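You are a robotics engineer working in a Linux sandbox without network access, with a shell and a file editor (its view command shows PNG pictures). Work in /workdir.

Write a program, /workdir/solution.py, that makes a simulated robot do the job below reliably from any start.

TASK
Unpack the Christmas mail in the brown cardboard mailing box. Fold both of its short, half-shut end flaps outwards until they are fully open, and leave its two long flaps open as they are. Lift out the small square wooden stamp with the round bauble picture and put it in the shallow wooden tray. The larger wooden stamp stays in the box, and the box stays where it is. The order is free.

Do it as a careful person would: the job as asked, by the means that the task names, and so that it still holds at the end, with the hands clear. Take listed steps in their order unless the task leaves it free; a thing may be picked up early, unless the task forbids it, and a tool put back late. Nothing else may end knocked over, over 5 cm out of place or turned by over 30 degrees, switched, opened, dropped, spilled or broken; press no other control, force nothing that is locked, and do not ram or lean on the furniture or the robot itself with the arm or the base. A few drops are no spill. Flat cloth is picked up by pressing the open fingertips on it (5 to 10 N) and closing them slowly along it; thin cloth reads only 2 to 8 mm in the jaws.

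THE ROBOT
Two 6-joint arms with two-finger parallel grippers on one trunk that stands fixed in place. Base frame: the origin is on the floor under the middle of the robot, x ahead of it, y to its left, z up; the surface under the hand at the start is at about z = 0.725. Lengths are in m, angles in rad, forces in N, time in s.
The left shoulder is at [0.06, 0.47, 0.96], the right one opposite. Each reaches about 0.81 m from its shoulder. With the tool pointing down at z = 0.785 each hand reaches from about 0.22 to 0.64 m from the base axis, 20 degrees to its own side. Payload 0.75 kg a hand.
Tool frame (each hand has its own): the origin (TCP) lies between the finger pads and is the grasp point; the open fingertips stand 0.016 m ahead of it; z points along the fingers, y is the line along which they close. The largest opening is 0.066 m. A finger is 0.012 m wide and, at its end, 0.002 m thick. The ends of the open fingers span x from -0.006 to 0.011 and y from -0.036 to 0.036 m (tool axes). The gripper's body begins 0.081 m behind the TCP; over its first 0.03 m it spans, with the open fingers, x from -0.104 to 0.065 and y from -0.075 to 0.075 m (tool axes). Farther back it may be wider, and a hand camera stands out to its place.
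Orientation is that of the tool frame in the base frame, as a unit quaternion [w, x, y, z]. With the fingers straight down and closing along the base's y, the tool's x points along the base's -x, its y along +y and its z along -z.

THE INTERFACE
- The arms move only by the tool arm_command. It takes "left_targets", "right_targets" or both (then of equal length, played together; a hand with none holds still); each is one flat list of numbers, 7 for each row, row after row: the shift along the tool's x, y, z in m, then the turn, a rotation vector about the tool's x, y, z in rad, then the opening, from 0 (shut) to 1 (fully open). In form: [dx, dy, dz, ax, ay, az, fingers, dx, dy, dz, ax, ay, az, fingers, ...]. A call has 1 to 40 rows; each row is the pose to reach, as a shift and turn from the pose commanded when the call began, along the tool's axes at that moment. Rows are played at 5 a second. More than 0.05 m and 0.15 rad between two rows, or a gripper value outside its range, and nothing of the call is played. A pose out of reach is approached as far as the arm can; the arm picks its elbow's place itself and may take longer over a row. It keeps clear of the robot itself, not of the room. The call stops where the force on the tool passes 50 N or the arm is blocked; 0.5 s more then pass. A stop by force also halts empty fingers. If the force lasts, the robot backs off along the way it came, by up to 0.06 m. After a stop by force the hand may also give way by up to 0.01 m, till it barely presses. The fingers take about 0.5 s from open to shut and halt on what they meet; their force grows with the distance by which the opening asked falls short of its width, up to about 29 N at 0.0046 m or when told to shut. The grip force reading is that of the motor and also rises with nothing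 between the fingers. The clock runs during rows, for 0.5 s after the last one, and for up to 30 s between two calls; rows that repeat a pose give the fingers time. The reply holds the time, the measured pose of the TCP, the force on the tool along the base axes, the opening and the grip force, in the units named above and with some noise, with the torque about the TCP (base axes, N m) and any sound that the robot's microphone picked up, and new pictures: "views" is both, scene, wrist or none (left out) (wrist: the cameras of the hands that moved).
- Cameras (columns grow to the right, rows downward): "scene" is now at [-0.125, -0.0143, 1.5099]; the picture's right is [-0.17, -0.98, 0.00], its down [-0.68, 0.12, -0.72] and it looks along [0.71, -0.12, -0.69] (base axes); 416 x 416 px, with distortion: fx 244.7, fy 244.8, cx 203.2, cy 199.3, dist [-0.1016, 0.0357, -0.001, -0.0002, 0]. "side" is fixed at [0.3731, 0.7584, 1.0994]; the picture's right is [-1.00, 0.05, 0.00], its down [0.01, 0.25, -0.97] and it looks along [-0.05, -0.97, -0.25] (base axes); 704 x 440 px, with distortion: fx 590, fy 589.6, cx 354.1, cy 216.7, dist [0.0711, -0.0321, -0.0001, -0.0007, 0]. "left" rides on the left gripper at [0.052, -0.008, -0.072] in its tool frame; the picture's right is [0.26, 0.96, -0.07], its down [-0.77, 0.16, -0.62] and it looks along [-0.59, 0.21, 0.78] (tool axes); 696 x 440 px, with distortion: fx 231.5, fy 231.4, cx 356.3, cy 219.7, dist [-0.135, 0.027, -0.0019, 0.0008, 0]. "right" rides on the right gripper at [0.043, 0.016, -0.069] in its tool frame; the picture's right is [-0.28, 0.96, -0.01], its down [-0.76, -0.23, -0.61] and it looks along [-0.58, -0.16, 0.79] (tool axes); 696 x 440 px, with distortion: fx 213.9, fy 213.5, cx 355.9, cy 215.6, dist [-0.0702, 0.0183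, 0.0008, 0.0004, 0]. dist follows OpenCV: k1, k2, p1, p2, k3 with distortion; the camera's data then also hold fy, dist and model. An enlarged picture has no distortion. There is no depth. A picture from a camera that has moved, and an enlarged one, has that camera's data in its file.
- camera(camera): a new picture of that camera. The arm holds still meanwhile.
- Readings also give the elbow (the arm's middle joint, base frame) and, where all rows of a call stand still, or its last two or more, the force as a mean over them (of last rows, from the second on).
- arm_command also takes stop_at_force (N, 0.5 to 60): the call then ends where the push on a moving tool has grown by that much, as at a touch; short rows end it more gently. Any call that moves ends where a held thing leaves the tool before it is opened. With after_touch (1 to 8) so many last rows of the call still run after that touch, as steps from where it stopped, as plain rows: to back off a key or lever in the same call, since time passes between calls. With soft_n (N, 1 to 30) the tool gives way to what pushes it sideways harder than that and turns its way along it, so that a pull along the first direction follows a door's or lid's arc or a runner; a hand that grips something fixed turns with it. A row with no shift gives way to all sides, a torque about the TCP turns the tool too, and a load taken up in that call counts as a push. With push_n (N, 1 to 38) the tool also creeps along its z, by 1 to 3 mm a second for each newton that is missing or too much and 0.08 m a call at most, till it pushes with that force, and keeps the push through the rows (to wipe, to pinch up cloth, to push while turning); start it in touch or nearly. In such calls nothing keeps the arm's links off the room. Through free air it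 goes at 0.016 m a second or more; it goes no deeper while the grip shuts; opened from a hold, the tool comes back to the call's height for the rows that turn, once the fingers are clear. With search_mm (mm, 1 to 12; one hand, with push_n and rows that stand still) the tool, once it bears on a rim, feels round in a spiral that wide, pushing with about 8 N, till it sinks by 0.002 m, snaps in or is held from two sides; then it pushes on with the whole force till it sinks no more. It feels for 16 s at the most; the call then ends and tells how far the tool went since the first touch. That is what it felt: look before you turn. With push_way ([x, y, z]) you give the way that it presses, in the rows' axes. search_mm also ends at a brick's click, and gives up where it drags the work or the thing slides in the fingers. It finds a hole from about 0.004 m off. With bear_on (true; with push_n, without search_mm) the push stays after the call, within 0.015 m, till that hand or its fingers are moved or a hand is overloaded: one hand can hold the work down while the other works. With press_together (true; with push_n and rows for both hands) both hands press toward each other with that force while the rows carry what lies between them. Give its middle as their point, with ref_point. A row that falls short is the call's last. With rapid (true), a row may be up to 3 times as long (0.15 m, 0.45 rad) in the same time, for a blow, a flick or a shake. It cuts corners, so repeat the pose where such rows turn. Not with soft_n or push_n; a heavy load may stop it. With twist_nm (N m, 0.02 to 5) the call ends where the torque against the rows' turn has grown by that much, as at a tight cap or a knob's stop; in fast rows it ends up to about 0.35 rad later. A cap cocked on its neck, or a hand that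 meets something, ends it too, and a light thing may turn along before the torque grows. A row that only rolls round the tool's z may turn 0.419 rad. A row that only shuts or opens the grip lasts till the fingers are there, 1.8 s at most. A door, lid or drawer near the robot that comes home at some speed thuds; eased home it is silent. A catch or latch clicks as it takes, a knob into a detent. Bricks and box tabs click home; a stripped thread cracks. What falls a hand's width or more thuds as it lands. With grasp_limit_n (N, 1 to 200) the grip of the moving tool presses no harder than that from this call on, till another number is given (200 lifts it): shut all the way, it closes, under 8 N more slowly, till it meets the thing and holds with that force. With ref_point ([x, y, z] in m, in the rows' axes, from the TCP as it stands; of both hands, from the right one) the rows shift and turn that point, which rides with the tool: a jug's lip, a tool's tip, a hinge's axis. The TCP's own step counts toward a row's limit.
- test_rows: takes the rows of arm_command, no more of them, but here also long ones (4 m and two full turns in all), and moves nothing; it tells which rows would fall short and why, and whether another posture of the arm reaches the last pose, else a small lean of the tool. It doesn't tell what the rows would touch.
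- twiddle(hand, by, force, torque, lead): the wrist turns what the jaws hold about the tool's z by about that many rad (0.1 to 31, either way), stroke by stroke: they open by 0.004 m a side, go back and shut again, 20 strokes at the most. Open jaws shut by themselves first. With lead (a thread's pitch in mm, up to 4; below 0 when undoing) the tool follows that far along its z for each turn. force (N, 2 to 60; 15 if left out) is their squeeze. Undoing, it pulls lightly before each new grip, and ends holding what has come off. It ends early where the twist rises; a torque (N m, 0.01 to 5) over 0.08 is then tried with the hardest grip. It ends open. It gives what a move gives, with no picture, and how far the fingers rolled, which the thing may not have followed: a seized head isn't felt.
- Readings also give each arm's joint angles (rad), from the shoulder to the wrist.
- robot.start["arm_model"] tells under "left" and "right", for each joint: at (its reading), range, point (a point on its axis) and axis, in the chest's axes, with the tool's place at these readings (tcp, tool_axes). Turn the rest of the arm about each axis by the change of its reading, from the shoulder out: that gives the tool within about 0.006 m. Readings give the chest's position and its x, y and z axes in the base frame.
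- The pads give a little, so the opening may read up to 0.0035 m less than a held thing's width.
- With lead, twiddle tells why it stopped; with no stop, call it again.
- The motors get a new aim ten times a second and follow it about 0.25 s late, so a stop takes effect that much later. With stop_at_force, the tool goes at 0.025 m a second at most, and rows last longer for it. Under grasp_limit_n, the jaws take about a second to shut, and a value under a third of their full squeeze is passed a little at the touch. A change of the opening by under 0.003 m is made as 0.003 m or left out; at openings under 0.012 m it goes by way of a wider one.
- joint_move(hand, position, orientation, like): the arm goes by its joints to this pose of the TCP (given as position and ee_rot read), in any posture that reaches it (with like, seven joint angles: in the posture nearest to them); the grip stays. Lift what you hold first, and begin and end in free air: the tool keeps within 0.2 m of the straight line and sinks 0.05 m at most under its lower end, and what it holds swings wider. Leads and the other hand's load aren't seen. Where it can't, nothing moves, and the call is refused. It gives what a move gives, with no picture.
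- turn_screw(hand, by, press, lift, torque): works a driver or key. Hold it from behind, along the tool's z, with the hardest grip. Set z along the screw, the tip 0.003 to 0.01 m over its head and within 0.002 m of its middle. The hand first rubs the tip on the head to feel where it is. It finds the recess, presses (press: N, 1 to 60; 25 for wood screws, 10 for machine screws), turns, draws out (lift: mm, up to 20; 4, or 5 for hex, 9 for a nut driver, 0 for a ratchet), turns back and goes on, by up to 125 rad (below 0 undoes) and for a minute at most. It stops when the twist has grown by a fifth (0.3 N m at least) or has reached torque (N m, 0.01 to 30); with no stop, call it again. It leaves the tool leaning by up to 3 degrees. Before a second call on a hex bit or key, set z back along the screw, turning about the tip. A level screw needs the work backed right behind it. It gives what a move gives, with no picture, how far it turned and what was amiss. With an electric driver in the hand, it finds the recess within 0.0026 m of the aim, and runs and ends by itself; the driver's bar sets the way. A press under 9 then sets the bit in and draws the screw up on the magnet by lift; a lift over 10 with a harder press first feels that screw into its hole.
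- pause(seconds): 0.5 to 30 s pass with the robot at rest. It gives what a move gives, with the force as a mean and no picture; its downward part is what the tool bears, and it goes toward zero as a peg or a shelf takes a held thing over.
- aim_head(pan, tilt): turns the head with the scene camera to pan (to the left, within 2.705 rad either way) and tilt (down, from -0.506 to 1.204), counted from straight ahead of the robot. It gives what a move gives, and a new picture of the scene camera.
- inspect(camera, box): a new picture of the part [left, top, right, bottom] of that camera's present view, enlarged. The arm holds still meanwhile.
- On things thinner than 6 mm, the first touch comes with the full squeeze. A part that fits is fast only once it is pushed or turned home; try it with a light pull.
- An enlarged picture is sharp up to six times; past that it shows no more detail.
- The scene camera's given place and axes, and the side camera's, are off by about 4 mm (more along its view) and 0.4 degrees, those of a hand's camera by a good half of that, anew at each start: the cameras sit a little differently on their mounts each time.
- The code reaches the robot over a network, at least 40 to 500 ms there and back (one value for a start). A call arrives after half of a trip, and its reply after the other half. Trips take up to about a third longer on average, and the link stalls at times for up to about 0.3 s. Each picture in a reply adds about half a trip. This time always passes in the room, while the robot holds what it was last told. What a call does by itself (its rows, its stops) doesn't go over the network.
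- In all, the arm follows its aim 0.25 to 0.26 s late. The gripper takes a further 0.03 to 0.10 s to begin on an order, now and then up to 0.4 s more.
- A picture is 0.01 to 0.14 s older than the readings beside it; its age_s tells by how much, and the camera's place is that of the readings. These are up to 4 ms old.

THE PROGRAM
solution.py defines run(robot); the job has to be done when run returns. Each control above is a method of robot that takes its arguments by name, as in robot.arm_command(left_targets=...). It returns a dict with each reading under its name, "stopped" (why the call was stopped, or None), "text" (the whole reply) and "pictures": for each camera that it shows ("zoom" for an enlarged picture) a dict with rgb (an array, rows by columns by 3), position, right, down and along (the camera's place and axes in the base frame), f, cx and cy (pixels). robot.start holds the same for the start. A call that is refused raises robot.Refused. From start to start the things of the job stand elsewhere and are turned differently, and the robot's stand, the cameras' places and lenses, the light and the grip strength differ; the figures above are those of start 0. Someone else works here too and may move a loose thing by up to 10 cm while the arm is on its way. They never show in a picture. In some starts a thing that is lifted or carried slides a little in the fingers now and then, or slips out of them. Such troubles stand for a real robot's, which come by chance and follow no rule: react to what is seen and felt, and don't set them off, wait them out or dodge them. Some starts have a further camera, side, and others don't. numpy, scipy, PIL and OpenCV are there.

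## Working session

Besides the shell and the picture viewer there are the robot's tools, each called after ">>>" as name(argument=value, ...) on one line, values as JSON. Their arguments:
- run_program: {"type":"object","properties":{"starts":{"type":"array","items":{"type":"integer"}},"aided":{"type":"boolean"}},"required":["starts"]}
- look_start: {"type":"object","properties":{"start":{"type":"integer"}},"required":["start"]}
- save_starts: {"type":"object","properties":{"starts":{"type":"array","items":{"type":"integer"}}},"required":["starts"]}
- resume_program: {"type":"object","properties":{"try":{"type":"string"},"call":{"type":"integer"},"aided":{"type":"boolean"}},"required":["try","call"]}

Start 0 reads:
t: 0.0
left_position: [0.3252, 0.1415, 1.0401]
left_ee_rot: [-0.004, 0.0, 1.0, 0.005]
left_force: [-0.7, -0.1, 0.7]
left_torque: [0.06, 0.06, 0.0]
left_grip_width: 0.066
left_grip_force: 0.0
left_joint angles: [0.892, 0.223, 0.0, 1.344, -0.002, 1.587, 0.892]
left_elbow: [0.1379, 0.373, 1.2393]
right_position: [0.3215, -0.1478, 1.0044]
right_ee_rot: [-0.003, 0.0, 1.0, -0.005]
right_force: [-0.2, -0.5, 0.1]
right_torque: [-0.03, 0.05, 0.02]
right_grip_width: 0.066
right_grip_force: 0.1
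right_joint angles: [0.89, 0.208, 0.0, 1.487, -0.002, 1.459, 0.888]
right_elbow: [0.135, -0.3771, 1.241]
chest position: [-0.0001, -0.0001, 0.96]
chest axes: [[1.0, -0.0005, 0.0], [0.0005, 1.0, 0.0], [0.0, 0.0, 1.0]]
head pan, tilt: [-0.173, 0.763]
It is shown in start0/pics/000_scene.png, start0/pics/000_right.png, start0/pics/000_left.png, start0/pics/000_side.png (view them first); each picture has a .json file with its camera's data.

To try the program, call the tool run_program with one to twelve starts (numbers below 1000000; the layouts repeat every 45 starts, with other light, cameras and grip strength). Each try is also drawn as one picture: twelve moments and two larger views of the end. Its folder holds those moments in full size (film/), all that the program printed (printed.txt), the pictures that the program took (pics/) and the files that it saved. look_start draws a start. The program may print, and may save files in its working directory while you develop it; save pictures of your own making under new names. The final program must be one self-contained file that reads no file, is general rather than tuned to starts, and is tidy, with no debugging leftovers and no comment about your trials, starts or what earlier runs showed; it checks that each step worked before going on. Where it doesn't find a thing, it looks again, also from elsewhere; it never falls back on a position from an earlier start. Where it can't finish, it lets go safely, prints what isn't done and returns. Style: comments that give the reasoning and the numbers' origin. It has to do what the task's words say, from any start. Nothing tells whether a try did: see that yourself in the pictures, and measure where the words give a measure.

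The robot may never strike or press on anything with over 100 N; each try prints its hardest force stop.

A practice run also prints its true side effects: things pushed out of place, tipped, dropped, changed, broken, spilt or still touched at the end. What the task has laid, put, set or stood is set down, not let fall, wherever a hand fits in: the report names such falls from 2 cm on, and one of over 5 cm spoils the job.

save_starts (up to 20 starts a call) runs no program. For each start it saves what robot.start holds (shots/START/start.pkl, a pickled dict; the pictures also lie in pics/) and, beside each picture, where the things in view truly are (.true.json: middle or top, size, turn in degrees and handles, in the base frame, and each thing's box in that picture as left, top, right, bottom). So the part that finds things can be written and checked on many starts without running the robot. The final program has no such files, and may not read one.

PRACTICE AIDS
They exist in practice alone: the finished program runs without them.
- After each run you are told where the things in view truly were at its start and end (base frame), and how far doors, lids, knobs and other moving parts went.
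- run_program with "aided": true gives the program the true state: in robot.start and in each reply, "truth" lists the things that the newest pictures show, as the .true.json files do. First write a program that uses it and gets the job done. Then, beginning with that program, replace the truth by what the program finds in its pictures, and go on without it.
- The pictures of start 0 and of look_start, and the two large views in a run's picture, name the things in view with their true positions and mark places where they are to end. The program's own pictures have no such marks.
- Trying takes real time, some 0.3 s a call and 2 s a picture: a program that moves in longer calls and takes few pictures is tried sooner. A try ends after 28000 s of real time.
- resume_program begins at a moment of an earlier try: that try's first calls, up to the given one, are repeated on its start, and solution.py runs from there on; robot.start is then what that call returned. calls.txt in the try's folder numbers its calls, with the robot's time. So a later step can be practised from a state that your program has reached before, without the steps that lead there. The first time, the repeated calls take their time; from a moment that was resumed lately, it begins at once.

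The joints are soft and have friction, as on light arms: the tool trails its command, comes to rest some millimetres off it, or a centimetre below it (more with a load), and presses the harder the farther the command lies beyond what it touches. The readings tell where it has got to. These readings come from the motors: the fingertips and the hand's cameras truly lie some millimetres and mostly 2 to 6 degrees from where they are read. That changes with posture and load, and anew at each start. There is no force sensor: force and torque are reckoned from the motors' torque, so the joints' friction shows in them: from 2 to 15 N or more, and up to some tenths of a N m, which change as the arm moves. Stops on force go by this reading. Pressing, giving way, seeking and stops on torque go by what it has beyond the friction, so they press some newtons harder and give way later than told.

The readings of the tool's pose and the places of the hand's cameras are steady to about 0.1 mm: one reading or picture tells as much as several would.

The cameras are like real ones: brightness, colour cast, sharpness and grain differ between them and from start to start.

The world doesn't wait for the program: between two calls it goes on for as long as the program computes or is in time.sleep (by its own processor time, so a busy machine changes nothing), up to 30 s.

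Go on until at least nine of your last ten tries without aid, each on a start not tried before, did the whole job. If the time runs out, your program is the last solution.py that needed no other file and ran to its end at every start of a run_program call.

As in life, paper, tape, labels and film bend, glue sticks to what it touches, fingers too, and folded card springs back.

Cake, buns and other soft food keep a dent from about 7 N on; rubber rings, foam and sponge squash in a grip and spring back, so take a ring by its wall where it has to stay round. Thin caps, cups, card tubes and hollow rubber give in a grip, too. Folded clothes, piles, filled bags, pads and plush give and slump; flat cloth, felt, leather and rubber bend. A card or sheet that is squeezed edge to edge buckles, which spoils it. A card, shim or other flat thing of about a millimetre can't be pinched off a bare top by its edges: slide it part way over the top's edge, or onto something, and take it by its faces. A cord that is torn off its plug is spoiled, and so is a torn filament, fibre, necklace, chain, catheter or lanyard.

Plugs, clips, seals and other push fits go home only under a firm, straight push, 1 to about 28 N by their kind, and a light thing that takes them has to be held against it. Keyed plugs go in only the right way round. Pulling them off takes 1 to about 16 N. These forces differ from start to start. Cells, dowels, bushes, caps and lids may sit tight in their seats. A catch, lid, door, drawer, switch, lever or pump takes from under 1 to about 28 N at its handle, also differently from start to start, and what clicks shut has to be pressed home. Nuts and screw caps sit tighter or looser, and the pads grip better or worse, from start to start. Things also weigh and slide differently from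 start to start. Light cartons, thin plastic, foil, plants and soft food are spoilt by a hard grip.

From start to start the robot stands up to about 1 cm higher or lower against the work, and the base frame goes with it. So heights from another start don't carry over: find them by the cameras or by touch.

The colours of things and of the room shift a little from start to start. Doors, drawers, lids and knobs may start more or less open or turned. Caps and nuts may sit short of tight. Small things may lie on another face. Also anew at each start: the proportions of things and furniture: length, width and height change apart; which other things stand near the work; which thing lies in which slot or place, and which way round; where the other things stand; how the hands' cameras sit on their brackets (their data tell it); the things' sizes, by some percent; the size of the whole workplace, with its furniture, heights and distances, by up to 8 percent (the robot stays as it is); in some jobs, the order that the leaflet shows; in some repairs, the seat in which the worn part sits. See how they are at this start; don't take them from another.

```bash
cd /workdir && ls -laR . | head -50 && for f in start0/pics/*.json; do echo $f; cat $f; echo; done; nproc; python3 -c "import cv2, numpy, scipy; print(cv2.__version__, numpy.__version__, scipy.__version__)"; pip list 2>/dev/null
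```

```text
.:
total 16
drwxr-xr-x  4 agent agent 4096 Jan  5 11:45 .
drwxr-xr-x 22 root  root  4096 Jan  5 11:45 ..
drwxr-xr-x  2 agent agent 4096 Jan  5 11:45 pics
drwxr-xr-x  3 agent agent 4096 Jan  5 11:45 start0

./pics:
total 8
drwxr-xr-x 2 agent agent 4096 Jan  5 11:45 .
drwxr-xr-x 4 agent agent 4096 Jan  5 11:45 ..

./start0:
total 12
drwxr-xr-x 3 agent agent 4096 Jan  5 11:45 .
drwxr-xr-x 4 agent agent 4096 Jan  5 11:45 ..
drwxr-xr-x 2 agent agent 4096 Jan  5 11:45 pics

./start0/pics:
total 1432
drwxr-xr-x 2 agent agent   4096 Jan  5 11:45 .
drwxr-xr-x 3 agent agent   4096 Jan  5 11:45 ..
-rw-r--r-- 1 agent agent    275 Jan  1  1970 000_left.json
-rw-r--r-- 1 agent agent 457214 Jan  1  1970 000_left.png
-rw-r--r-- 1 agent agent    279 Jan  1  1970 000_right.json
-rw-r--r-- 1 agent agent 338355 Jan  1  1970 000_right.png
-rw-r--r-- 1 agent agent    278 Jan  1  1970 000_scene.json
-rw-r--r-- 1 agent agent 211688 Jan  1  1970 000_scene.png
-rw-r--r-- 1 agent agent    277 Jan  1  1970 000_side.json
-rw-r--r-- 1 agent agent 428785 Jan  1  1970 000_side.png
start0/pics/000_left.json
{"position": [0.2738, 0.1324, 1.1115], "right": [-0.2559, 0.9634, 0.0794], "down": [0.7692, 0.1531, 0.6205], "along": [0.5857, 0.2199, -0.7802], "f": 231.5, "cx": 356.3, "cy": 219.7, "fy": 231.4, "dist": [-0.135, 0.027, -0.0019, 0.0008, 0], "model": "radial", "age_s": 0.113}
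start0/pics/000_right.json
{"position": [0.2783, -0.1311, 1.0736], "right": [0.2814, 0.9596, -0.0003], "down": [0.7636, -0.2237, 0.6058], "along": [0.5813, -0.1707, -0.7956], "f": 213.9, "cx": 355.9, "cy": 215.6, "fy": 213.5, "dist": [-0.0702, 0.0183, 0.0008, 0.0004, 0], "model": "radial", "age_s": 0.109}
start0/pics/000_scene.json
{"position": [-0.125, -0.0143, 1.5099], "right": [-0.1724, -0.985, 0.0], "down": [-0.6812, 0.1192, -0.7224], "along": [0.7116, -0.1245, -0.6915], "f": 244.7, "cx": 203.2, "cy": 199.3, "fy": 244.8, "dist": [-0.1016, 0.0357, -0.001, -0.0002, 0], "model": "radial", "age_s": 0.131}
start0/pics/000_side.json
{"position": [0.3731, 0.7584, 1.0994], "right": [-0.9987, 0.0519, 0.0], "down": [0.013, 0.2501, -0.9681], "along": [-0.0502, -0.9668, -0.2504], "f": 590.0, "cx": 354.1, "cy": 216.7, "fy": 589.6, "dist": [0.0711, -0.0321, -0.0001, -0.0007, 0], "model": "radial", "age_s": 0.122}
2
4.12.0 2.3.5 1.16.1
```

View /workdir/start0/pics/000_scene.png

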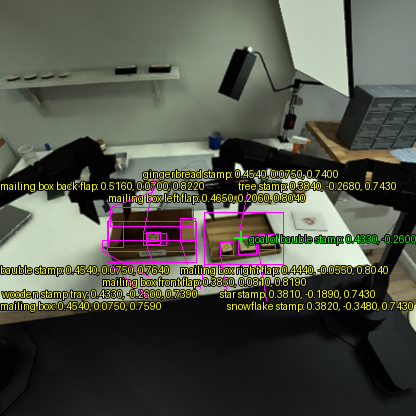

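View /workdir/start0/pics/000_right.png

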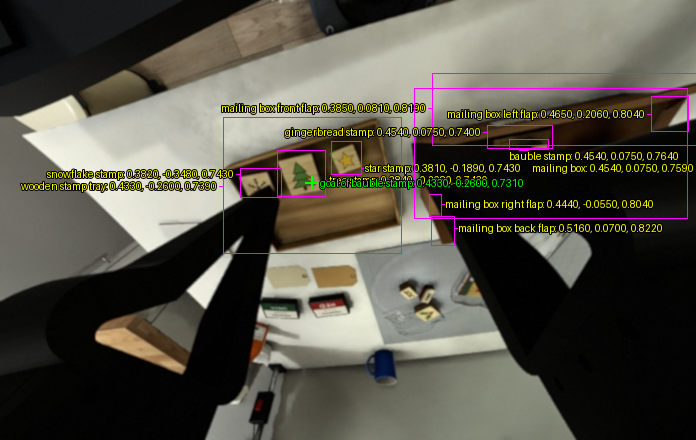

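View /workdir/start0/pics/000_left.png

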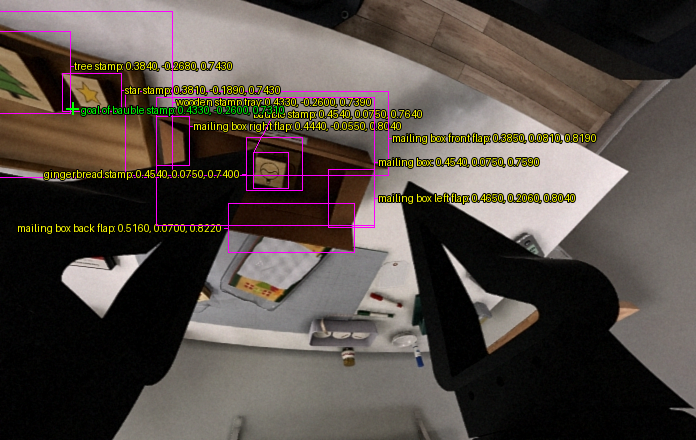

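View /workdir/start0/pics/000_side.png

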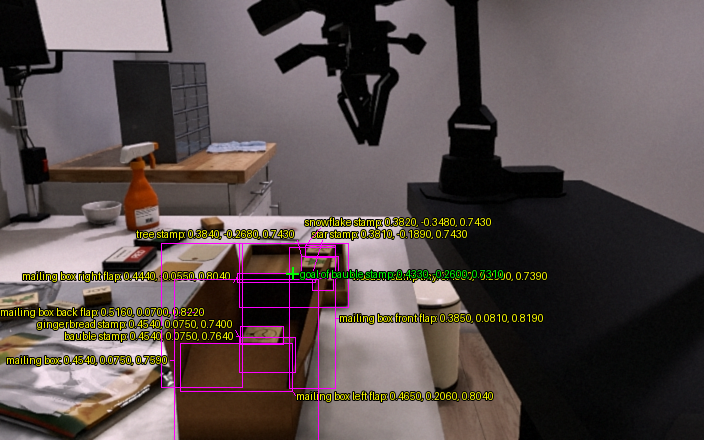

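>>> save_starts(starts=[0,1,2,3,4,5,6,7,8,9,10,11,12,13,14,15,16,17,18,19])

```text
shots/0: start.pkl, pics/000_scene.true.json, pics/000_right.true.json, pics/000_left.true.json, pics/000_side.true.json
shots/1: start.pkl, pics/000_scene.true.json, pics/000_right.true.json, pics/000_left.true.json, pics/000_side.true.json
shots/2: start.pkl, pics/000_scene.true.json, pics/000_right.true.json, pics/000_left.true.json, pics/000_side.true.json
shots/3: start.pkl, pics/000_scene.true.json, pics/000_right.true.json, pics/000_left.true.json, pics/000_side.true.json
shots/4: start.pkl, pics/000_scene.true.json, pics/000_right.true.json, pics/000_left.true.json, pics/000_side.true.json
shots/5: start.pkl, pics/000_scene.true.json, pics/000_right.true.json, pics/000_left.true.json, pics/000_side.true.json
shots/6: start.pkl, pics/000_scene.true.json, pics/000_right.true.json, pics/000_left.true.json, pics/000_side.true.json
shots/7: start.pkl, pics/000_scene.true.json, pics/000_right.true.json, pics/000_left.true.json, pics/000_side.true.json
shots/8: start.pkl, pics/000_scene.true.json, pics/000_right.true.json, pics/000_left.true.json, pics/000_side.true.json
shots/9: start.pkl, pics/000_scene.true.json, pics/000_right.true.json, pics/000_left.true.json, pics/000_side.true.json
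shots/10: start.pkl, pics/000_scene.true.json, pics/000_right.true.json, pics/000_left.true.json, pics/000_side.true.json
shots/11: start.pkl, pics/000_scene.true.json, pics/000_right.true.json, pics/000_left.true.json, pics/000_side.true.json
shots/12: start.pkl, pics/000_scene.true.json, pics/000_right.true.json, pics/000_left.true.json, pics/000_side.true.json
shots/13: start.pkl, pics/000_scene.true.json, pics/000_right.true.json, pics/000_left.true.json, pics/000_side.true.json
shots/14: start.pkl, pics/000_scene.true.json, pics/000_right.true.json, pics/000_left.true.json, pics/000_side.true.json
shots/15: start.pkl, pics/000_scene.true.json, pics/000_right.true.json, pics/000_left.true.json, pics/000_side.true.json
shots/16: start.pkl, pics/000_scene.true.json, pics/000_right.true.json, pics/000_left.true.json, pics/000_side.true.json
shots/17: start.pkl, pics/000_scene.true.json, pics/000_right.true.json, pics/000_left.true.json, pics/000_side.true.json
shots/18: start.pkl, pics/000_scene.true.json, pics/000_right.true.json, pics/000_left.true.json, pics/000_side.true.json
shots/19: start.pkl, pics/000_scene.true.json, pics/000_right.true.json, pics/000_left.true.json, pics/000_side.true.json
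```

```bash
cd /workdir && ls -R shots | head -40; cat shots/0/pics/*scene.true.json
```

```text
shots:
0
1
10
11
12
13
14
15
16
17
18
19
2
3
4
5
6
7
8
9

shots/0:
pics
start.pkl

shots/0/pics:
000_left.json
000_left.png
000_left.true.json
000_right.json
000_right.png
000_right.true.json
000_scene.json
000_scene.png
000_scene.true.json
000_side.json
000_side.png
000_side.true.json

{"time_s": 0.0, "things": [{"name": "mailing box left flap", "centre": [0.465, 0.206, 0.804], "handles": [[0.463, 0.187, 0.815]], "moves": "turns", "axis": [-1.0, 0.08, 0.0], "pivot": [0.467, 0.228, 0.791], "now": 30.0, "shut_open": [0.0, 112.0], "box": [108, 221, 123, 247]}, {"name": "mailing box right flap", "centre": [0.444, -0.055, 0.804], "handles": [[0.445, -0.036, 0.815]], "moves": "turns", "axis": [1.0, -0.08, 0.0], "pivot": [0.442, -0.077, 0.791], "now": 30.0, "shut_open": [0.0, 106.0], "box": [180, 218, 195, 241]}, {"name": "bauble stamp", "centre": [0.454, 0.075, 0.764], "size": [0.046, 0.046, 0.024], "yaw": -95.0, "tilt": 0, "foot_top_z": [0.752, 0.776], "box": [146, 232, 160, 244]}, {"name": "wooden stamp tray", "top": [0.433, -0.26, 0.731], "size": [0.251, 0.18], "yaw": 89.0}, {"name": "mailing box front flap", "centre": [0.385, 0.081, 0.819], "handles": [[0.375, 0.082, 0.841]], "moves": "turns", "axis": [-0.08, -1.0, 0.0], "pivot": [0.397, 0.08, 0.794], "now": 116.0, "shut_open": [0.0, 116.0], "box": [102, 240, 195, 251]}, {"name": "star stamp", "centre": [0.381, -0.189, 0.743], "size": [0.038, 0.038, 0.024], "yaw": 94.0, "tilt": 0, "foot_top_z": [0.731, 0.755], "box": [220, 242, 233, 255]}, {"name": "tree stamp", "centre": [0.384, -0.268, 0.743], "size": [0.057, 0.064, 0.024], "yaw": 85.0, "tilt": 0, "foot_top_z": [0.731, 0.755], "box": [238, 236, 256, 254]}, {"name": "mailing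 box back flap", "centre": [0.516, 0.07, 0.822], "handles": [[0.519, 0.07, 0.846]], "moves": "turns", "axis": [0.08, 1.0, 0.0], "pivot": [0.511, 0.071, 0.794], "now": 99.0, "shut_open": [0.0, 99.0], "box": [110, 207, 193, 226]}, {"name": "wooden stamp tray", "centre": [0.433, -0.26, 0.739], "size": [0.265, 0.195, 0.028], "yaw": 89.0, "tilt": 0, "foot_top_z": [0.725, 0.753], "box": [204, 212, 283, 264]}, {"name": "snowflake stamp", "centre": [0.382, -0.348, 0.743], "size": [0.051, 0.051, 0.024], "yaw": 82.0, "tilt": 0, "foot_top_z": [0.731, 0.755], "box": [258, 234, 275, 249]}, {"name": "mailing box", "centre": [0.454, 0.075, 0.759], "size": [0.309, 0.117, 0.069], "yaw": -95.0, "tilt": 0, "foot_top_z": [0.725, 0.794], "box": [107, 221, 196, 262]}, {"name": "gingerbread stamp", "centre": [0.454, 0.075, 0.74], "size": [0.085, 0.07, 0.024], "yaw": -95.0, "tilt": 0, "foot_top_z": [0.728, 0.752], "box": [143, 233, 166, 245]}]}
```

>>> save_starts(starts=[20,21,22,23,24,25,26,27,28,29])

```text
shots/20: start.pkl, pics/000_scene.true.json, pics/000_right.true.json, pics/000_left.true.json, pics/000_side.true.json
shots/21: start.pkl, pics/000_scene.true.json, pics/000_right.true.json, pics/000_left.true.json, pics/000_side.true.json
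shots/22: start.pkl, pics/000_scene.true.json, pics/000_right.true.json, pics/000_left.true.json, pics/000_side.true.json
shots/23: start.pkl, pics/000_scene.true.json, pics/000_right.true.json, pics/000_left.true.json, pics/000_side.true.json
shots/24: start.pkl, pics/000_scene.true.json, pics/000_right.true.json, pics/000_left.true.json, pics/000_side.true.json
shots/25: start.pkl, pics/000_scene.true.json, pics/000_right.true.json, pics/000_left.true.json, pics/000_side.true.json
shots/26: start.pkl, pics/000_scene.true.json, pics/000_right.true.json, pics/000_left.true.json, pics/000_side.true.json
shots/27: start.pkl, pics/000_scene.true.json, pics/000_right.true.json, pics/000_left.true.json, pics/000_side.true.json
shots/28: start.pkl, pics/000_scene.true.json, pics/000_right.true.json, pics/000_left.true.json, pics/000_side.true.json
shots/29: start.pkl, pics/000_scene.true.json, pics/000_right.true.json, pics/000_left.true.json, pics/000_side.true.json
```

```bash
cd /workdir && mkdir -p dev && cat > dev/summ.py <<'E'
import json,glob,pickle,sys,numpy as np
for s in sorted(int(p.split('/')[-1]) for p in glob.glob('shots/*')):
    T={}
    for f in glob.glob(f'shots/{s}/pics/*.true.json'):
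        for t in json.load(open(f))['things']:
            T[t['name']+('_top' if 'top' in t else '')]=t
    d=pickle.load(open(f'shots/{s}/start.pkl','rb'))
    print('---',s,list(d['pictures']),d['left_position'],d['right_position'])
    for k,t in sorted(T.items()):
        print('  ',k,{a:b for a,b in t.items() if a not in('name','box','moves','axis')})
E
python3 dev/summ.py > dev/summ.txt; head -90 dev/summ.txt; python3 -c "
import pickle
d=pickle.load(open('shots/0/start.pkl','rb'))
for k,v in d.items():
    if k!='pictures': print(k,':',v)
for k,v in d['pictures'].items(): print(k,{a:(b if a!='rgb' else b.shape) for a,b in v.items()})
"
```

```text
--- 0 ['scene', 'right', 'left', 'side'] [0.3252, 0.1415, 1.0401] [0.3215, -0.1478, 1.0044]
   bauble stamp {'centre': [0.454, 0.075, 0.764], 'size': [0.046, 0.046, 0.024], 'yaw': -95.0, 'tilt': 0, 'foot_top_z': [0.752, 0.776]}
   gingerbread stamp {'centre': [0.454, 0.075, 0.74], 'size': [0.085, 0.07, 0.024], 'yaw': -95.0, 'tilt': 0, 'foot_top_z': [0.728, 0.752]}
   mailing box {'centre': [0.454, 0.075, 0.759], 'size': [0.309, 0.117, 0.069], 'yaw': -95.0, 'tilt': 0, 'foot_top_z': [0.725, 0.794]}
   mailing box back flap {'centre': [0.516, 0.07, 0.822], 'handles': [[0.519, 0.07, 0.846]], 'pivot': [0.511, 0.071, 0.794], 'now': 99.0, 'shut_open': [0.0, 99.0]}
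   mailing box front flap {'centre': [0.385, 0.081, 0.819], 'handles': [[0.375, 0.082, 0.841]], 'pivot': [0.397, 0.08, 0.794], 'now': 116.0, 'shut_open': [0.0, 116.0]}
   mailing box left flap {'centre': [0.465, 0.206, 0.804], 'handles': [[0.463, 0.187, 0.815]], 'pivot': [0.467, 0.228, 0.791], 'now': 30.0, 'shut_open': [0.0, 112.0]}
   mailing box right flap {'centre': [0.444, -0.055, 0.804], 'handles': [[0.445, -0.036, 0.815]], 'pivot': [0.442, -0.077, 0.791], 'now': 30.0, 'shut_open': [0.0, 106.0]}
   snowflake stamp {'centre': [0.382, -0.348, 0.743], 'size': [0.051, 0.051, 0.024], 'yaw': 82.0, 'tilt': 0, 'foot_top_z': [0.731, 0.755]}
   star stamp {'centre': [0.381, -0.189, 0.743], 'size': [0.038, 0.038, 0.024], 'yaw': 94.0, 'tilt': 0, 'foot_top_z': [0.731, 0.755]}
   tree stamp {'centre': [0.384, -0.268, 0.743], 'size': [0.057, 0.064, 0.024], 'yaw': 85.0, 'tilt': 0, 'foot_top_z': [0.731, 0.755]}
   wooden stamp tray {'centre': [0.433, -0.26, 0.739], 'size': [0.265, 0.195, 0.028], 'yaw': 89.0, 'tilt': 0, 'foot_top_z': [0.725, 0.753]}
   wooden stamp tray_top {'top': [0.433, -0.26, 0.731], 'size': [0.251, 0.18], 'yaw': 89.0}
--- 1 ['scene', 'right', 'left', 'side'] [0.3606, 0.2132, 1.0387] [0.3335, -0.1187, 1.0497]
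   bauble stamp {'centre': [0.494, 0.104, 0.747], 'size': [0.041, 0.041, 0.022], 'yaw': -88.0, 'tilt': 0, 'foot_top_z': [0.736, 0.758]}
   gingerbread stamp {'centre': [0.494, 0.104, 0.725], 'size': [0.076, 0.062, 0.022], 'yaw': -88.0, 'tilt': 0, 'foot_top_z': [0.714, 0.736]}
   mailing box {'centre': [0.494, 0.104, 0.746], 'size': [0.296, 0.112, 0.072], 'yaw': -88.0, 'tilt': 0, 'foot_top_z': [0.71, 0.782]}
   mailing box back flap {'centre': [0.552, 0.106, 0.809], 'handles': [[0.556, 0.106, 0.832]], 'pivot': [0.548, 0.106, 0.782], 'now': 99.0, 'shut_open': [0.0, 99.0]}
   mailing box front flap {'centre': [0.427, 0.101, 0.806], 'handles': [[0.417, 0.1, 0.827]], 'pivot': [0.439, 0.101, 0.782], 'now': 116.0, 'shut_open': [0.0, 116.0]}
   mailing box left flap {'centre': [0.488, 0.229, 0.791], 'handles': [[0.489, 0.211, 0.802]], 'pivot': [0.487, 0.25, 0.779], 'now': 30.0, 'shut_open': [0.0, 112.0]}
   mailing box right flap {'centre': [0.499, -0.022, 0.791], 'handles': [[0.498, -0.003, 0.802]], 'pivot': [0.5, -0.043, 0.779], 'now': 30.0, 'shut_open': [0.0, 106.0]}
   snowflake stamp {'centre': [0.398, -0.399, 0.727], 'size': [0.045, 0.045, 0.022], 'yaw': 81.0, 'tilt': 0, 'foot_top_z': [0.716, 0.738]}
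   star stamp {'centre': [0.399, -0.244, 0.727], 'size': [0.034, 0.034, 0.022], 'yaw': 93.0, 'tilt': 0, 'foot_top_z': [0.716, 0.738]}
   tree stamp {'centre': [0.401, -0.322, 0.727], 'size': [0.051, 0.057, 0.022], 'yaw': 84.0, 'tilt': 0, 'foot_top_z': [0.716, 0.738]}
   wooden stamp tray {'centre': [0.447, -0.315, 0.724], 'size': [0.258, 0.186, 0.027], 'yaw': 88.0, 'tilt': 0, 'foot_top_z': [0.71, 0.738]}
   wooden stamp tray_top {'top': [0.447, -0.315, 0.716], 'size': [0.245, 0.171], 'yaw': 88.0}
--- 2 ['scene', 'right', 'left', 'side'] [0.4654, 0.3667, 1.008] [0.4061, -0.0981, 0.9626]
   bauble stamp {'centre': [0.457, 0.158, 0.756], 'size': [0.042, 0.042, 0.022], 'yaw': -90.0, 'tilt': 0, 'foot_top_z': [0.745, 0.767]}
   brown chipboard tag {'centre': [0.669, -0.231, 0.72], 'size': [0.098, 0.068, 0.001], 'yaw': -100.0, 'tilt': 0, 'foot_top_z': [0.719, 0.72]}
   gingerbread stamp {'centre': [0.457, 0.158, 0.734], 'size': [0.077, 0.063, 0.022], 'yaw': -90.0, 'tilt': 0, 'foot_top_z': [0.723, 0.745]}
   large cellophane bag {'centre': [0.719, 0.16, 0.737], 'corners': [[0.916, 0.186, 0.735], [0.61, 0.314, 0.732], [0.545, 0.155, 0.728], [0.837, 0.053, 0.736]], 'top_z': 0.752}
   mailing box {'centre': [0.457, 0.158, 0.752], 'size': [0.324, 0.123, 0.066], 'yaw': -90.0, 'tilt': 0, 'foot_top_z': [0.719, 0.785]}
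   mailing box back flap {'centre': [0.521, 0.158, 0.814], 'handles': [[0.525, 0.158, 0.839]], 'pivot': [0.517, 0.158, 0.785], 'now': 99.0, 'shut_open': [0.0, 99.0]}
   mailing box front flap {'centre': [0.384, 0.158, 0.812], 'handles': [[0.373, 0.158, 0.834]], 'pivot': [0.397, 0.158, 0.785], 'now': 116.0, 'shut_open': [0.0, 116.0]}
   mailing box left flap {'centre': [0.456, 0.295, 0.796], 'handles': [[0.456, 0.275, 0.807]], 'pivot': [0.456, 0.319, 0.782], 'now': 30.0, 'shut_open': [0.0, 112.0]}
   mailing box right flap {'centre': [0.457, 0.021, 0.796], 'handles': [[0.457, 0.041, 0.807]], 'pivot': [0.457, -0.003, 0.782], 'now': 30.0, 'shut_open': [0.0, 106.0]}
   paper gift bag {'centre': [0.717, 0.181, 0.731], 'corners': [[0.869, 0.201, 0.734], [0.627, 0.299, 0.73], [0.571, 0.159, 0.73], [0.814, 0.065, 0.734]], 'top_z': 0.74}
   snowflake stamp {'centre': [0.315, -0.32, 0.736], 'size': [0.046, 0.046, 0.022], 'yaw': 80.0, 'tilt': 0, 'foot_top_z': [0.724, 0.747]}
   star stamp {'centre': [0.321, -0.15, 0.736], 'size': [0.034, 0.034, 0.022], 'yaw': 91.0, 'tilt': 0, 'foot_top_z': [0.724, 0.747]}
   tree stamp {'centre': [0.32, -0.235, 0.736], 'size': [0.052, 0.058, 0.022], 'yaw': 82.0, 'tilt': 0, 'foot_top_z': [0.724, 0.747]}
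   white wrapping paper {'centre': [0.704, 0.185, 0.738], 'corners': [[0.795, 0.214, 0.738], [0.653, 0.276, 0.738], [0.609, 0.151, 0.738], [0.757, 0.09, 0.738]], 'top_z': 0.741}
   wooden stamp tray {'centre': [0.372, -0.229, 0.732], 'size': [0.283, 0.206, 0.025], 'yaw': 86.0, 'tilt': 0, 'foot_top_z': [0.719, 0.744]}
   wooden stamp tray_top {'top': [0.372, -0.229, 0.724], 'size': [0.268, 0.19], 'yaw': 86.0}
--- 3 ['scene', 'right', 'left', 'side'] [0.3156, 0.2757, 1.1483] [0.3497, -0.053, 1.0267]
   bauble stamp {'centre': [0.47, 0.185, 0.841], 'size': [0.05, 0.05, 0.025], 'yaw': -87.0, 'tilt': 0, 'foot_top_z': [0.828, 0.854]}
   brown chipboard tag {'centre': [0.65, -0.27, 0.8], 'size': [0.118, 0.077, 0.001], 'yaw': -64.0, 'tilt': 0, 'foot_top_z': [0.799, 0.801]}
   gingerbread stamp {'centre': [0.47, 0.185, 0.816], 'size': [0.093, 0.076, 0.025], 'yaw': -87.0, 'tilt': 0, 'foot_top_z': [0.803, 0.828]}
   mailing box {'centre': [0.47, 0.185, 0.837], 'size': [0.33, 0.125, 0.076], 'yaw': -87.0, 'tilt': 0, 'foot_top_z': [0.799, 0.875]}
   mailing box back flap {'centre': [0.536, 0.188, 0.905], 'handles': [[0.54, 0.189, 0.93]], 'pivot': [0.531, 0.188, 0.875], 'now': 99.0, 'shut_open': [0.0, 99.0]}
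   mailing box front flap {'centre': [0.397, 0.18, 0.902], 'handles': [[0.385, 0.18, 0.925]], 'pivot': [0.41, 0.181, 0.875], 'now': 116.0, 'shut_open': [0.0, 116.0]}
   mailing box left flap {'centre': [0.462, 0.324, 0.886], 'handles': [[0.464, 0.304, 0.897]], 'pivot': [0.461, 0.348, 0.872], 'now': 30.0, 'shut_open': [0.0, 112.0]}
   mailing box right flap {'centre': [0.479, 0.045, 0.886], 'handles': [[0.477, 0.065, 0.897]], 'pivot': [0.48, 0.021, 0.872], 'now': 30.0, 'shut_open': [0.0, 106.0]}
   snowflake stamp {'centre': [0.494, -0.16, 0.819], 'size': [0.055, 0.055, 0.025], 'yaw': -144.0, 'tilt': 0, 'foot_top_z': [0.806, 0.831]}
   star stamp {'centre': [0.37, -0.283, 0.819], 'size': [0.041, 0.041, 0.025], 'yaw': -132.0, 'tilt': 0, 'foot_top_z': [0.806, 0.831]}
   tree stamp {'centre': [0.43, -0.22, 0.819], 'size': [0.062, 0.069, 0.025], 'yaw': -141.0, 'tilt': 0, 'foot_top_z': [0.806, 0.831]}
   wooden stamp tray {'centre': [0.384, -0.185, 0.815], 'size': [0.291, 0.226, 0.032], 'yaw': -137.0, 'tilt': 0, 'foot_top_z': [0.799, 0.831]}
   wooden stamp tray_top {'top': [0.384, -0.185, 0.806], 'size': [0.276, 0.208], 'yaw': -137.0}
--- 4 ['scene', 'right', 'left', 'side'] [0.2844, 0.2126, 1.1315] [0.2853, -0.0502, 1.0394]
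   bauble stamp {'centre': [0.544, 0.119, 0.843], 'size': [0.046, 0.046, 0.025], 'yaw': -97.0, 'tilt': 0, 'foot_top_z': [0.83, 0.855]}
   gingerbread stamp {'centre': [0.544, 0.119, 0.818], 'size': [0.085, 0.07, 0.025], 'yaw': -97.0, 'tilt': 0, 'foot_top_z': [0.806, 0.831]}
   mailing box {'centre': [0.544, 0.119, 0.842], 'size': [0.368, 0.139, 0.08], 'yaw': -97.0, 'tilt': 0, 'foot_top_z': [0.802, 0.881]}
   mailing box back flap {'centre': [0.616, 0.11, 0.915], 'handles': [[0.621, 0.11, 0.943]], 'pivot': [0.611, 0.111, 0.882], 'now': 99.0, 'shut_open': [0.0, 99.0]}
   mailing box front flap {'centre': [0.462, 0.128, 0.912], 'handles': [[0.449, 0.13, 0.938]], 'pivot': [0.476, 0.126, 0.882], 'now': 116.0, 'shut_open': [0.0, 116.0]}
   mailing box left flap {'centre': [0.562, 0.273, 0.894], 'handles': [[0.559, 0.251, 0.907]], 'pivot': [0.565, 0.3, 0.878], 'now': 30.0, 'shut_open': [0.0, 112.0]}
   mailing box right flap {'centre': [0.526, -0.036, 0.894], 'handles': [[0.528, -0.014, 0.907]], 'pivot': [0.523, -0.063, 0.878], 'now': 30.0, 'shut_open': [0.0, 106.0]}
   snowflake stamp {'centre': [0.346, -0.153, 0.821], 'size': [0.051, 0.051, 0.025], 'yaw': -14.0, 'tilt': 0, 'foot_top_z': [0.808, 0.833]}
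   star stamp {'centre': [0.534, -0.174, 0.821], 'size': [0.038, 0.038, 0.025], 'yaw': -3.0, 'tilt': 0, 'foot_top_z': [0.808, 0.833]}
   tree stamp {'centre': [0.44, -0.166, 0.821], 'size': [0.057, 0.064, 0.025], 'yaw': -12.0, 'tilt': 0, 'foot_top_z': [0.808, 0.833]}
   wooden stamp tray {'centre': [0.443, -0.217, 0.817], 'size': [0.315, 0.199, 0.031], 'yaw': -8.0, 'tilt': 0, 'foot_top_z': [0.802, 0.833]}
   wooden stamp tray_top {'top': [0.443, -0.217, 0.808], 'size': [0.298, 0.183], 'yaw': -8.0}
--- 5 ['scene', 'right', 'left', 'side'] [0.3698, 0.1961, 1.032] [0.3469, -0.0697, 0.9727]
   bauble stamp {'centre': [0.537, 0.107, 0.752], 'size': [0.041, 0.041, 0.022], 'yaw': -96.0, 'tilt': 0, 'foot_top_z': [0.741, 0.763]}
   gingerbread stamp {'centre': [0.537, 0.107, 0.73], 'size': [0.076, 0.062, 0.022], 'yaw': -96.0, 'tilt': 0, 'foot_top_z': [0.719, 0.741]}
   mailing box {'centre': [0.537, 0.107, 0.748], 'size': [0.299, 0.113, 0.065], 'yaw': -96.0, 'tilt': 0, 'foot_top_z': [0.715, 0.781]}
   mailing box back flap {'centre': [0.596, 0.1, 0.808], 'handles': [[0.6, 0.1, 0.831]], 'pivot': [0.592, 0.101, 0.781], 'now': 99.0, 'shut_open': [0.0, 99.0]}
   mailing box front flap {'centre': [0.47, 0.113, 0.805], 'handles': [[0.46, 0.114, 0.826]], 'pivot': [0.482, 0.112, 0.781], 'now': 116.0, 'shut_open': [0.0, 116.0]}
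   mailing box left flap {'centre': [0.55, 0.232, 0.79], 'handles': [[0.548, 0.214, 0.801]], 'pivot': [0.552, 0.254, 0.778], 'now': 30.0, 'shut_open': [0.0, 112.0]}
   mailing box right flap {'centre': [0.524, -0.019, 0.79], 'handles': [[0.526, -0.001, 0.801]], 'pivot': [0.522, -0.041, 0.778], 'now': 30.0, 'shut_open': [0.0, 106.0]}
   snowflake stamp {'centre': [0.449, -0.371, 0.732], 'size': [0.045, 0.045, 0.022], 'yaw': 84.0, 'tilt': 0, 'foot_top_z': [0.721, 0.743]}
   star stamp {'centre': [0.443, -0.193, 0.732], 'size': [0.034, 0.034, 0.022], 'yaw': 95.0, 'tilt': 0, 'foot_top_z': [0.721, 0.743]}
   tree stamp {'centre': [0.448, -0.282, 0.732], 'size': [0.051, 0.057, 0.022], 'yaw': 86.0, 'tilt': 0, 'foot_top_z': [0.721, 0.743]}
   wooden stamp tray {'centre': [0.498, -0.271, 0.729], 'size': [0.296, 0.198, 0.028], 'yaw': 90.0, 'tilt': 0, 'foot_top_z': [0.715, 0.743]}
   wooden stamp tray_top {'top': [0.498, -0.271, 0.721], 'size': [0.281, 0.182], 'yaw': 90.0}
--- 6 ['scene', 'right', 'left', 'side'] [0.4377, 0.2652, 0.9604] [0.3913, -0.1467, 0.9549]
   bauble stamp {'centre': [0.48, 0.098, 0.735], 'size': [0.046, 0.046, 0.02], 'yaw': -97.0, 'tilt': 0, 'foot_top_z': [0.725, 0.745]}
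   brown chipboard tag {'centre': [0.673, -0.271, 0.702], 'size': [0.109, 0.075, 0.001], 'yaw': -91.0, 'tilt': 0, 'foot_top_z': [0.701, 0.702]}
   gingerbread stamp {'centre': [0.48, 0.098, 0.715], 'size': [0.085, 0.07, 0.02], 'yaw': -97.0, 'tilt': 0, 'foot_top_z': [0.704, 0.725]}
   large cellophane bag {'centre': [0.726, 0.109, 0.719], 'corners': [[0.918, 0.131, 0.717], [0.624, 0.259, 0.713], [0.559, 0.107, 0.71], [0.839, 0.003, 0.717]], 'top_z': 0.733}
   mailing box {'centre': [0.48, 0.098, 0.733], 'size': [0.297, 0.113, 0.065], 'yaw': -97.0, 'tilt': 0, 'foot_top_z': [0.701, 0.766]}
   mailing box back flap {'centre': [0.539, 0.091, 0.793], 'handles': [[0.542, 0.09, 0.816]], 'pivot': [0.535, 0.091, 0.766], 'now': 99.0, 'shut_open': [0.0, 99.0]}
stopped : None
text : t: 0.0
left_position: [0.3252, 0.1415, 1.0401]
left_ee_rot: [-0.004, 0.0, 1.0, 0.005]
left_force: [-0.7, -0.1, 0.7]
left_torque: [0.06, 0.06, 0.0]
left_grip_width: 0.066
left_grip_force: 0.0
left_joint angles: [0.892, 0.223, 0.0, 1.344, -0.002, 1.587, 0.892]
left_elbow: [0.1379, 0.373, 1.2393]
right_position: [0.3215, -0.1478, 1.0044]
right_ee_rot: [-0.003, 0.0, 1.0, -0.005]
right_force: [-0.2, -0.5, 0.1]
right_torque: [-0.03, 0.05, 0.02]
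right_grip_width: 0.066
right_grip_force: 0.1
right_joint angles: [0.89, 0.208, 0.0, 1.487, -0.002, 1.459, 0.888]
right_elbow: [0.135, -0.3771, 1.241]
chest position: [-0.0001, -0.0001, 0.96]
chest axes: [[1.0, -0.0005, 0.0], [0.0005, 1.0, 0.0], [0.0, 0.0, 1.0]]
head pan, tilt: [-0.173, 0.763]
t : 0.0
left_position : [0.3252, 0.1415, 1.0401]
left_ee_rot : [-0.004, 0.0, 1.0, 0.005]
left_force : [-0.7, -0.1, 0.7]
left_torque : [0.06, 0.06, 0.0]
left_grip_width : 0.066
left_grip_force : 0.0
left_joint angles : [0.892, 0.223, 0.0, 1.344, -0.002, 1.587, 0.892]
left_elbow : [0.1379, 0.373, 1.2393]
right_position : [0.3215, -0.1478, 1.0044]
right_ee_rot : [-0.003, 0.0, 1.0, -0.005]
right_force : [-0.2, -0.5, 0.1]
right_torque : [-0.03, 0.05, 0.02]
right_grip_width : 0.066
right_grip_force : 0.1
right_joint angles : [0.89, 0.208, 0.0, 1.487, -0.002, 1.459, 0.888]
right_elbow : [0.135, -0.3771, 1.241]
chest position : [-0.0001, -0.0001, 0.96]
chest axes : [[1.0, -0.0005, 0.0], [0.0005, 1.0, 0.0], [0.0, 0.0, 1.0]]
head pan, tilt : [-0.173, 0.763]
arm_model : {'left': {'at': [0.89239, 0.22393, 0.0, 1.3446, -0.00122, 1.58633, 0.89134], 'range': [[-3.05433, 3.05433], [-1.81514, 1.22173], [0.0, 0.0], [0.03491, 3.10669], [-3.05433, 3.05433], [-1.8326, 2.19911], [-3.05433, 3.05433]], 'point': [[0.06, 0.47, -0.0481], [0.06, 0.47, 0.0], [0.06, 0.47, 0.0], [0.1383, 0.3729, 0.2793], [0.2638, 0.2172, 0.2797], [0.3265, 0.1393, 0.28], [0.3257, 0.1405, 0.1752]], 'axis': [[0.0, 0.0, -1.0], [0.7786, 0.6275, 0.0], [0.0, 0.0, 0.0], [0.7786, 0.6275, 0.0], [-0.6275, 0.7786, -0.0023], [0.7786, 0.6275, 0.0011], [0.0074, -0.011, 0.9999]], 'slides': [False, False, False, False, False, False, False], 'tcp': [0.3251, 0.1415, 0.0802], 'tool_axes': [[-1.0, 0.0003, 0.0066], [0.0004, 0.9999, 0.011], [-0.0066,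 0.011, -0.9999]]}, 'right': {'at': [0.88977, 0.20735, 0.0, 1.48754, -0.00209, 1.45875, 0.88855], 'range': [[-3.05433, 3.05433], [-1.81514, 1.22173], [0.0, 0.0], [0.03491, 3.10669], [-3.05433, 3.05433], [-1.8326, 2.19911], [-3.05433, 3.05433]], 'point': [[0.06, -0.47, -0.048], [0.06, -0.47, 0.0], [0.06, -0.47, 0.0], [0.1356, -0.3767, 0.2813], [0.2606, -0.2226, 0.2565], [0.323, -0.1455, 0.2441], [0.3224, -0.1466, 0.1394]], 'axis': [[0.0, 0.0, 1.0], [-0.7769, 0.6297, 0.0], [0.0, 0.0, 0.0], [-0.7769, 0.6297, 0.0], [0.6248, 0.7709, -0.1239], [-0.777, 0.6295, -0.002], [-0.0061, -0.0108, -0.9999]], 'slides': [False, False, False, False, False, False, False], 'tcp': [0.3219, -0.1476, 0.0444], 'tool_axes': [[-1.0, -0.0005, 0.0053], [-0.0006, 0.9999, -0.0108], [-0.0053, -0.0108, -0.9999]]}}
scene {'position': array([-0.125 , -0.0143,  1.5099]), 'right': array([-0.1724, -0.985 ,  0.    ]), 'down': array([-0.6812,  0.1192, -0.7224]), 'along': array([ 0.7116, -0.1245, -0.6915]), 'f': 244.7, 'cx': 203.2, 'cy': 199.3, 'fy': 244.8, 'dist': array([-0.1016,  0.0357, -0.001 , -0.0002,  0.    ]), 'model': 'radial', 'age_s': 0.131, 'rgb': (416, 416, 3)}
right {'position': array([ 0.2783, -0.1311,  1.0736]), 'right': array([ 2.814e-01,  9.596e-01, -3.000e-04]), 'down': array([ 0.7636, -0.2237,  0.6058]), 'along': array([ 0.5813, -0.1707, -0.7956]), 'f': 213.9, 'cx': 355.9, 'cy': 215.6, 'fy': 213.5, 'dist': array([-0.0702,  0.0183,  0.0008,  0.0004,  0.    ]), 'model': 'radial', 'age_s': 0.109, 'rgb': (440, 696, 3)}
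left {'position': array([0.2738, 0.1324, 1.1115]), 'right': array([-0.2559,  0.9634,  0.0794]), 'down': array([0.7692, 0.1531, 0.6205]), 'along': array([ 0.5857,  0.2199, -0.7802]), 'f': 231.5, 'cx': 356.3, 'cy': 219.7, 'fy': 231.4, 'dist': array([-0.135 ,  0.027 , -0.0019,  0.0008,  0.    ]), 'model': 'radial', 'age_s': 0.113, 'rgb': (440, 696, 3)}
side {'position': array([0.3731, 0.7584, 1.0994]), 'right': array([-0.9987,  0.0519,  0.    ]), 'down': array([ 0.013 ,  0.2501, -0.9681]), 'along': array([-0.0502, -0.9668, -0.2504]), 'f': 590.0, 'cx': 354.1, 'cy': 216.7, 'fy': 589.6, 'dist': array([ 0.0711, -0.0321, -0.0001, -0.0007,  0.    ]), 'model': 'radial', 'age_s': 0.122, 'rgb': (440, 704, 3)}
```

>>> save_starts(starts=[30,31,32,33,34,35,36,37,38,39,40,41,42,43,44])

```text
shots/30: start.pkl, pics/000_scene.true.json, pics/000_right.true.json, pics/000_left.true.json, pics/000_side.true.json
shots/31: start.pkl, pics/000_scene.true.json, pics/000_right.true.json, pics/000_left.true.json, pics/000_side.true.json
shots/32: start.pkl, pics/000_scene.true.json, pics/000_right.true.json, pics/000_left.true.json, pics/000_side.true.json
shots/33: start.pkl, pics/000_scene.true.json, pics/000_right.true.json, pics/000_left.true.json, pics/000_side.true.json
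shots/34: start.pkl, pics/000_scene.true.json, pics/000_right.true.json, pics/000_left.true.json, pics/000_side.true.json
shots/35: start.pkl, pics/000_scene.true.json, pics/000_right.true.json, pics/000_left.true.json, pics/000_side.true.json
shots/36: start.pkl, pics/000_scene.true.json, pics/000_right.true.json, pics/000_left.true.json, pics/000_side.true.json
shots/37: start.pkl, pics/000_scene.true.json, pics/000_right.true.json, pics/000_left.true.json, pics/000_side.true.json
shots/38: start.pkl, pics/000_scene.true.json, pics/000_right.true.json, pics/000_left.true.json, pics/000_side.true.json
shots/39: start.pkl, pics/000_scene.true.json, pics/000_right.true.json, pics/000_left.true.json, pics/000_side.true.json
shots/40: start.pkl, pics/000_scene.true.json, pics/000_right.true.json, pics/000_left.true.json, pics/000_side.true.json
shots/41: start.pkl, pics/000_scene.true.json, pics/000_right.true.json, pics/000_left.true.json, pics/000_side.true.json
shots/42: start.pkl, pics/000_scene.true.json, pics/000_right.true.json, pics/000_left.true.json, pics/000_side.true.json
shots/43: start.pkl, pics/000_scene.true.json, pics/000_right.true.json, pics/000_left.true.json, pics/000_side.true.json
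shots/44: start.pkl, pics/000_scene.true.json, pics/000_right.true.json, pics/000_left.true.json, pics/000_side.true.json
```

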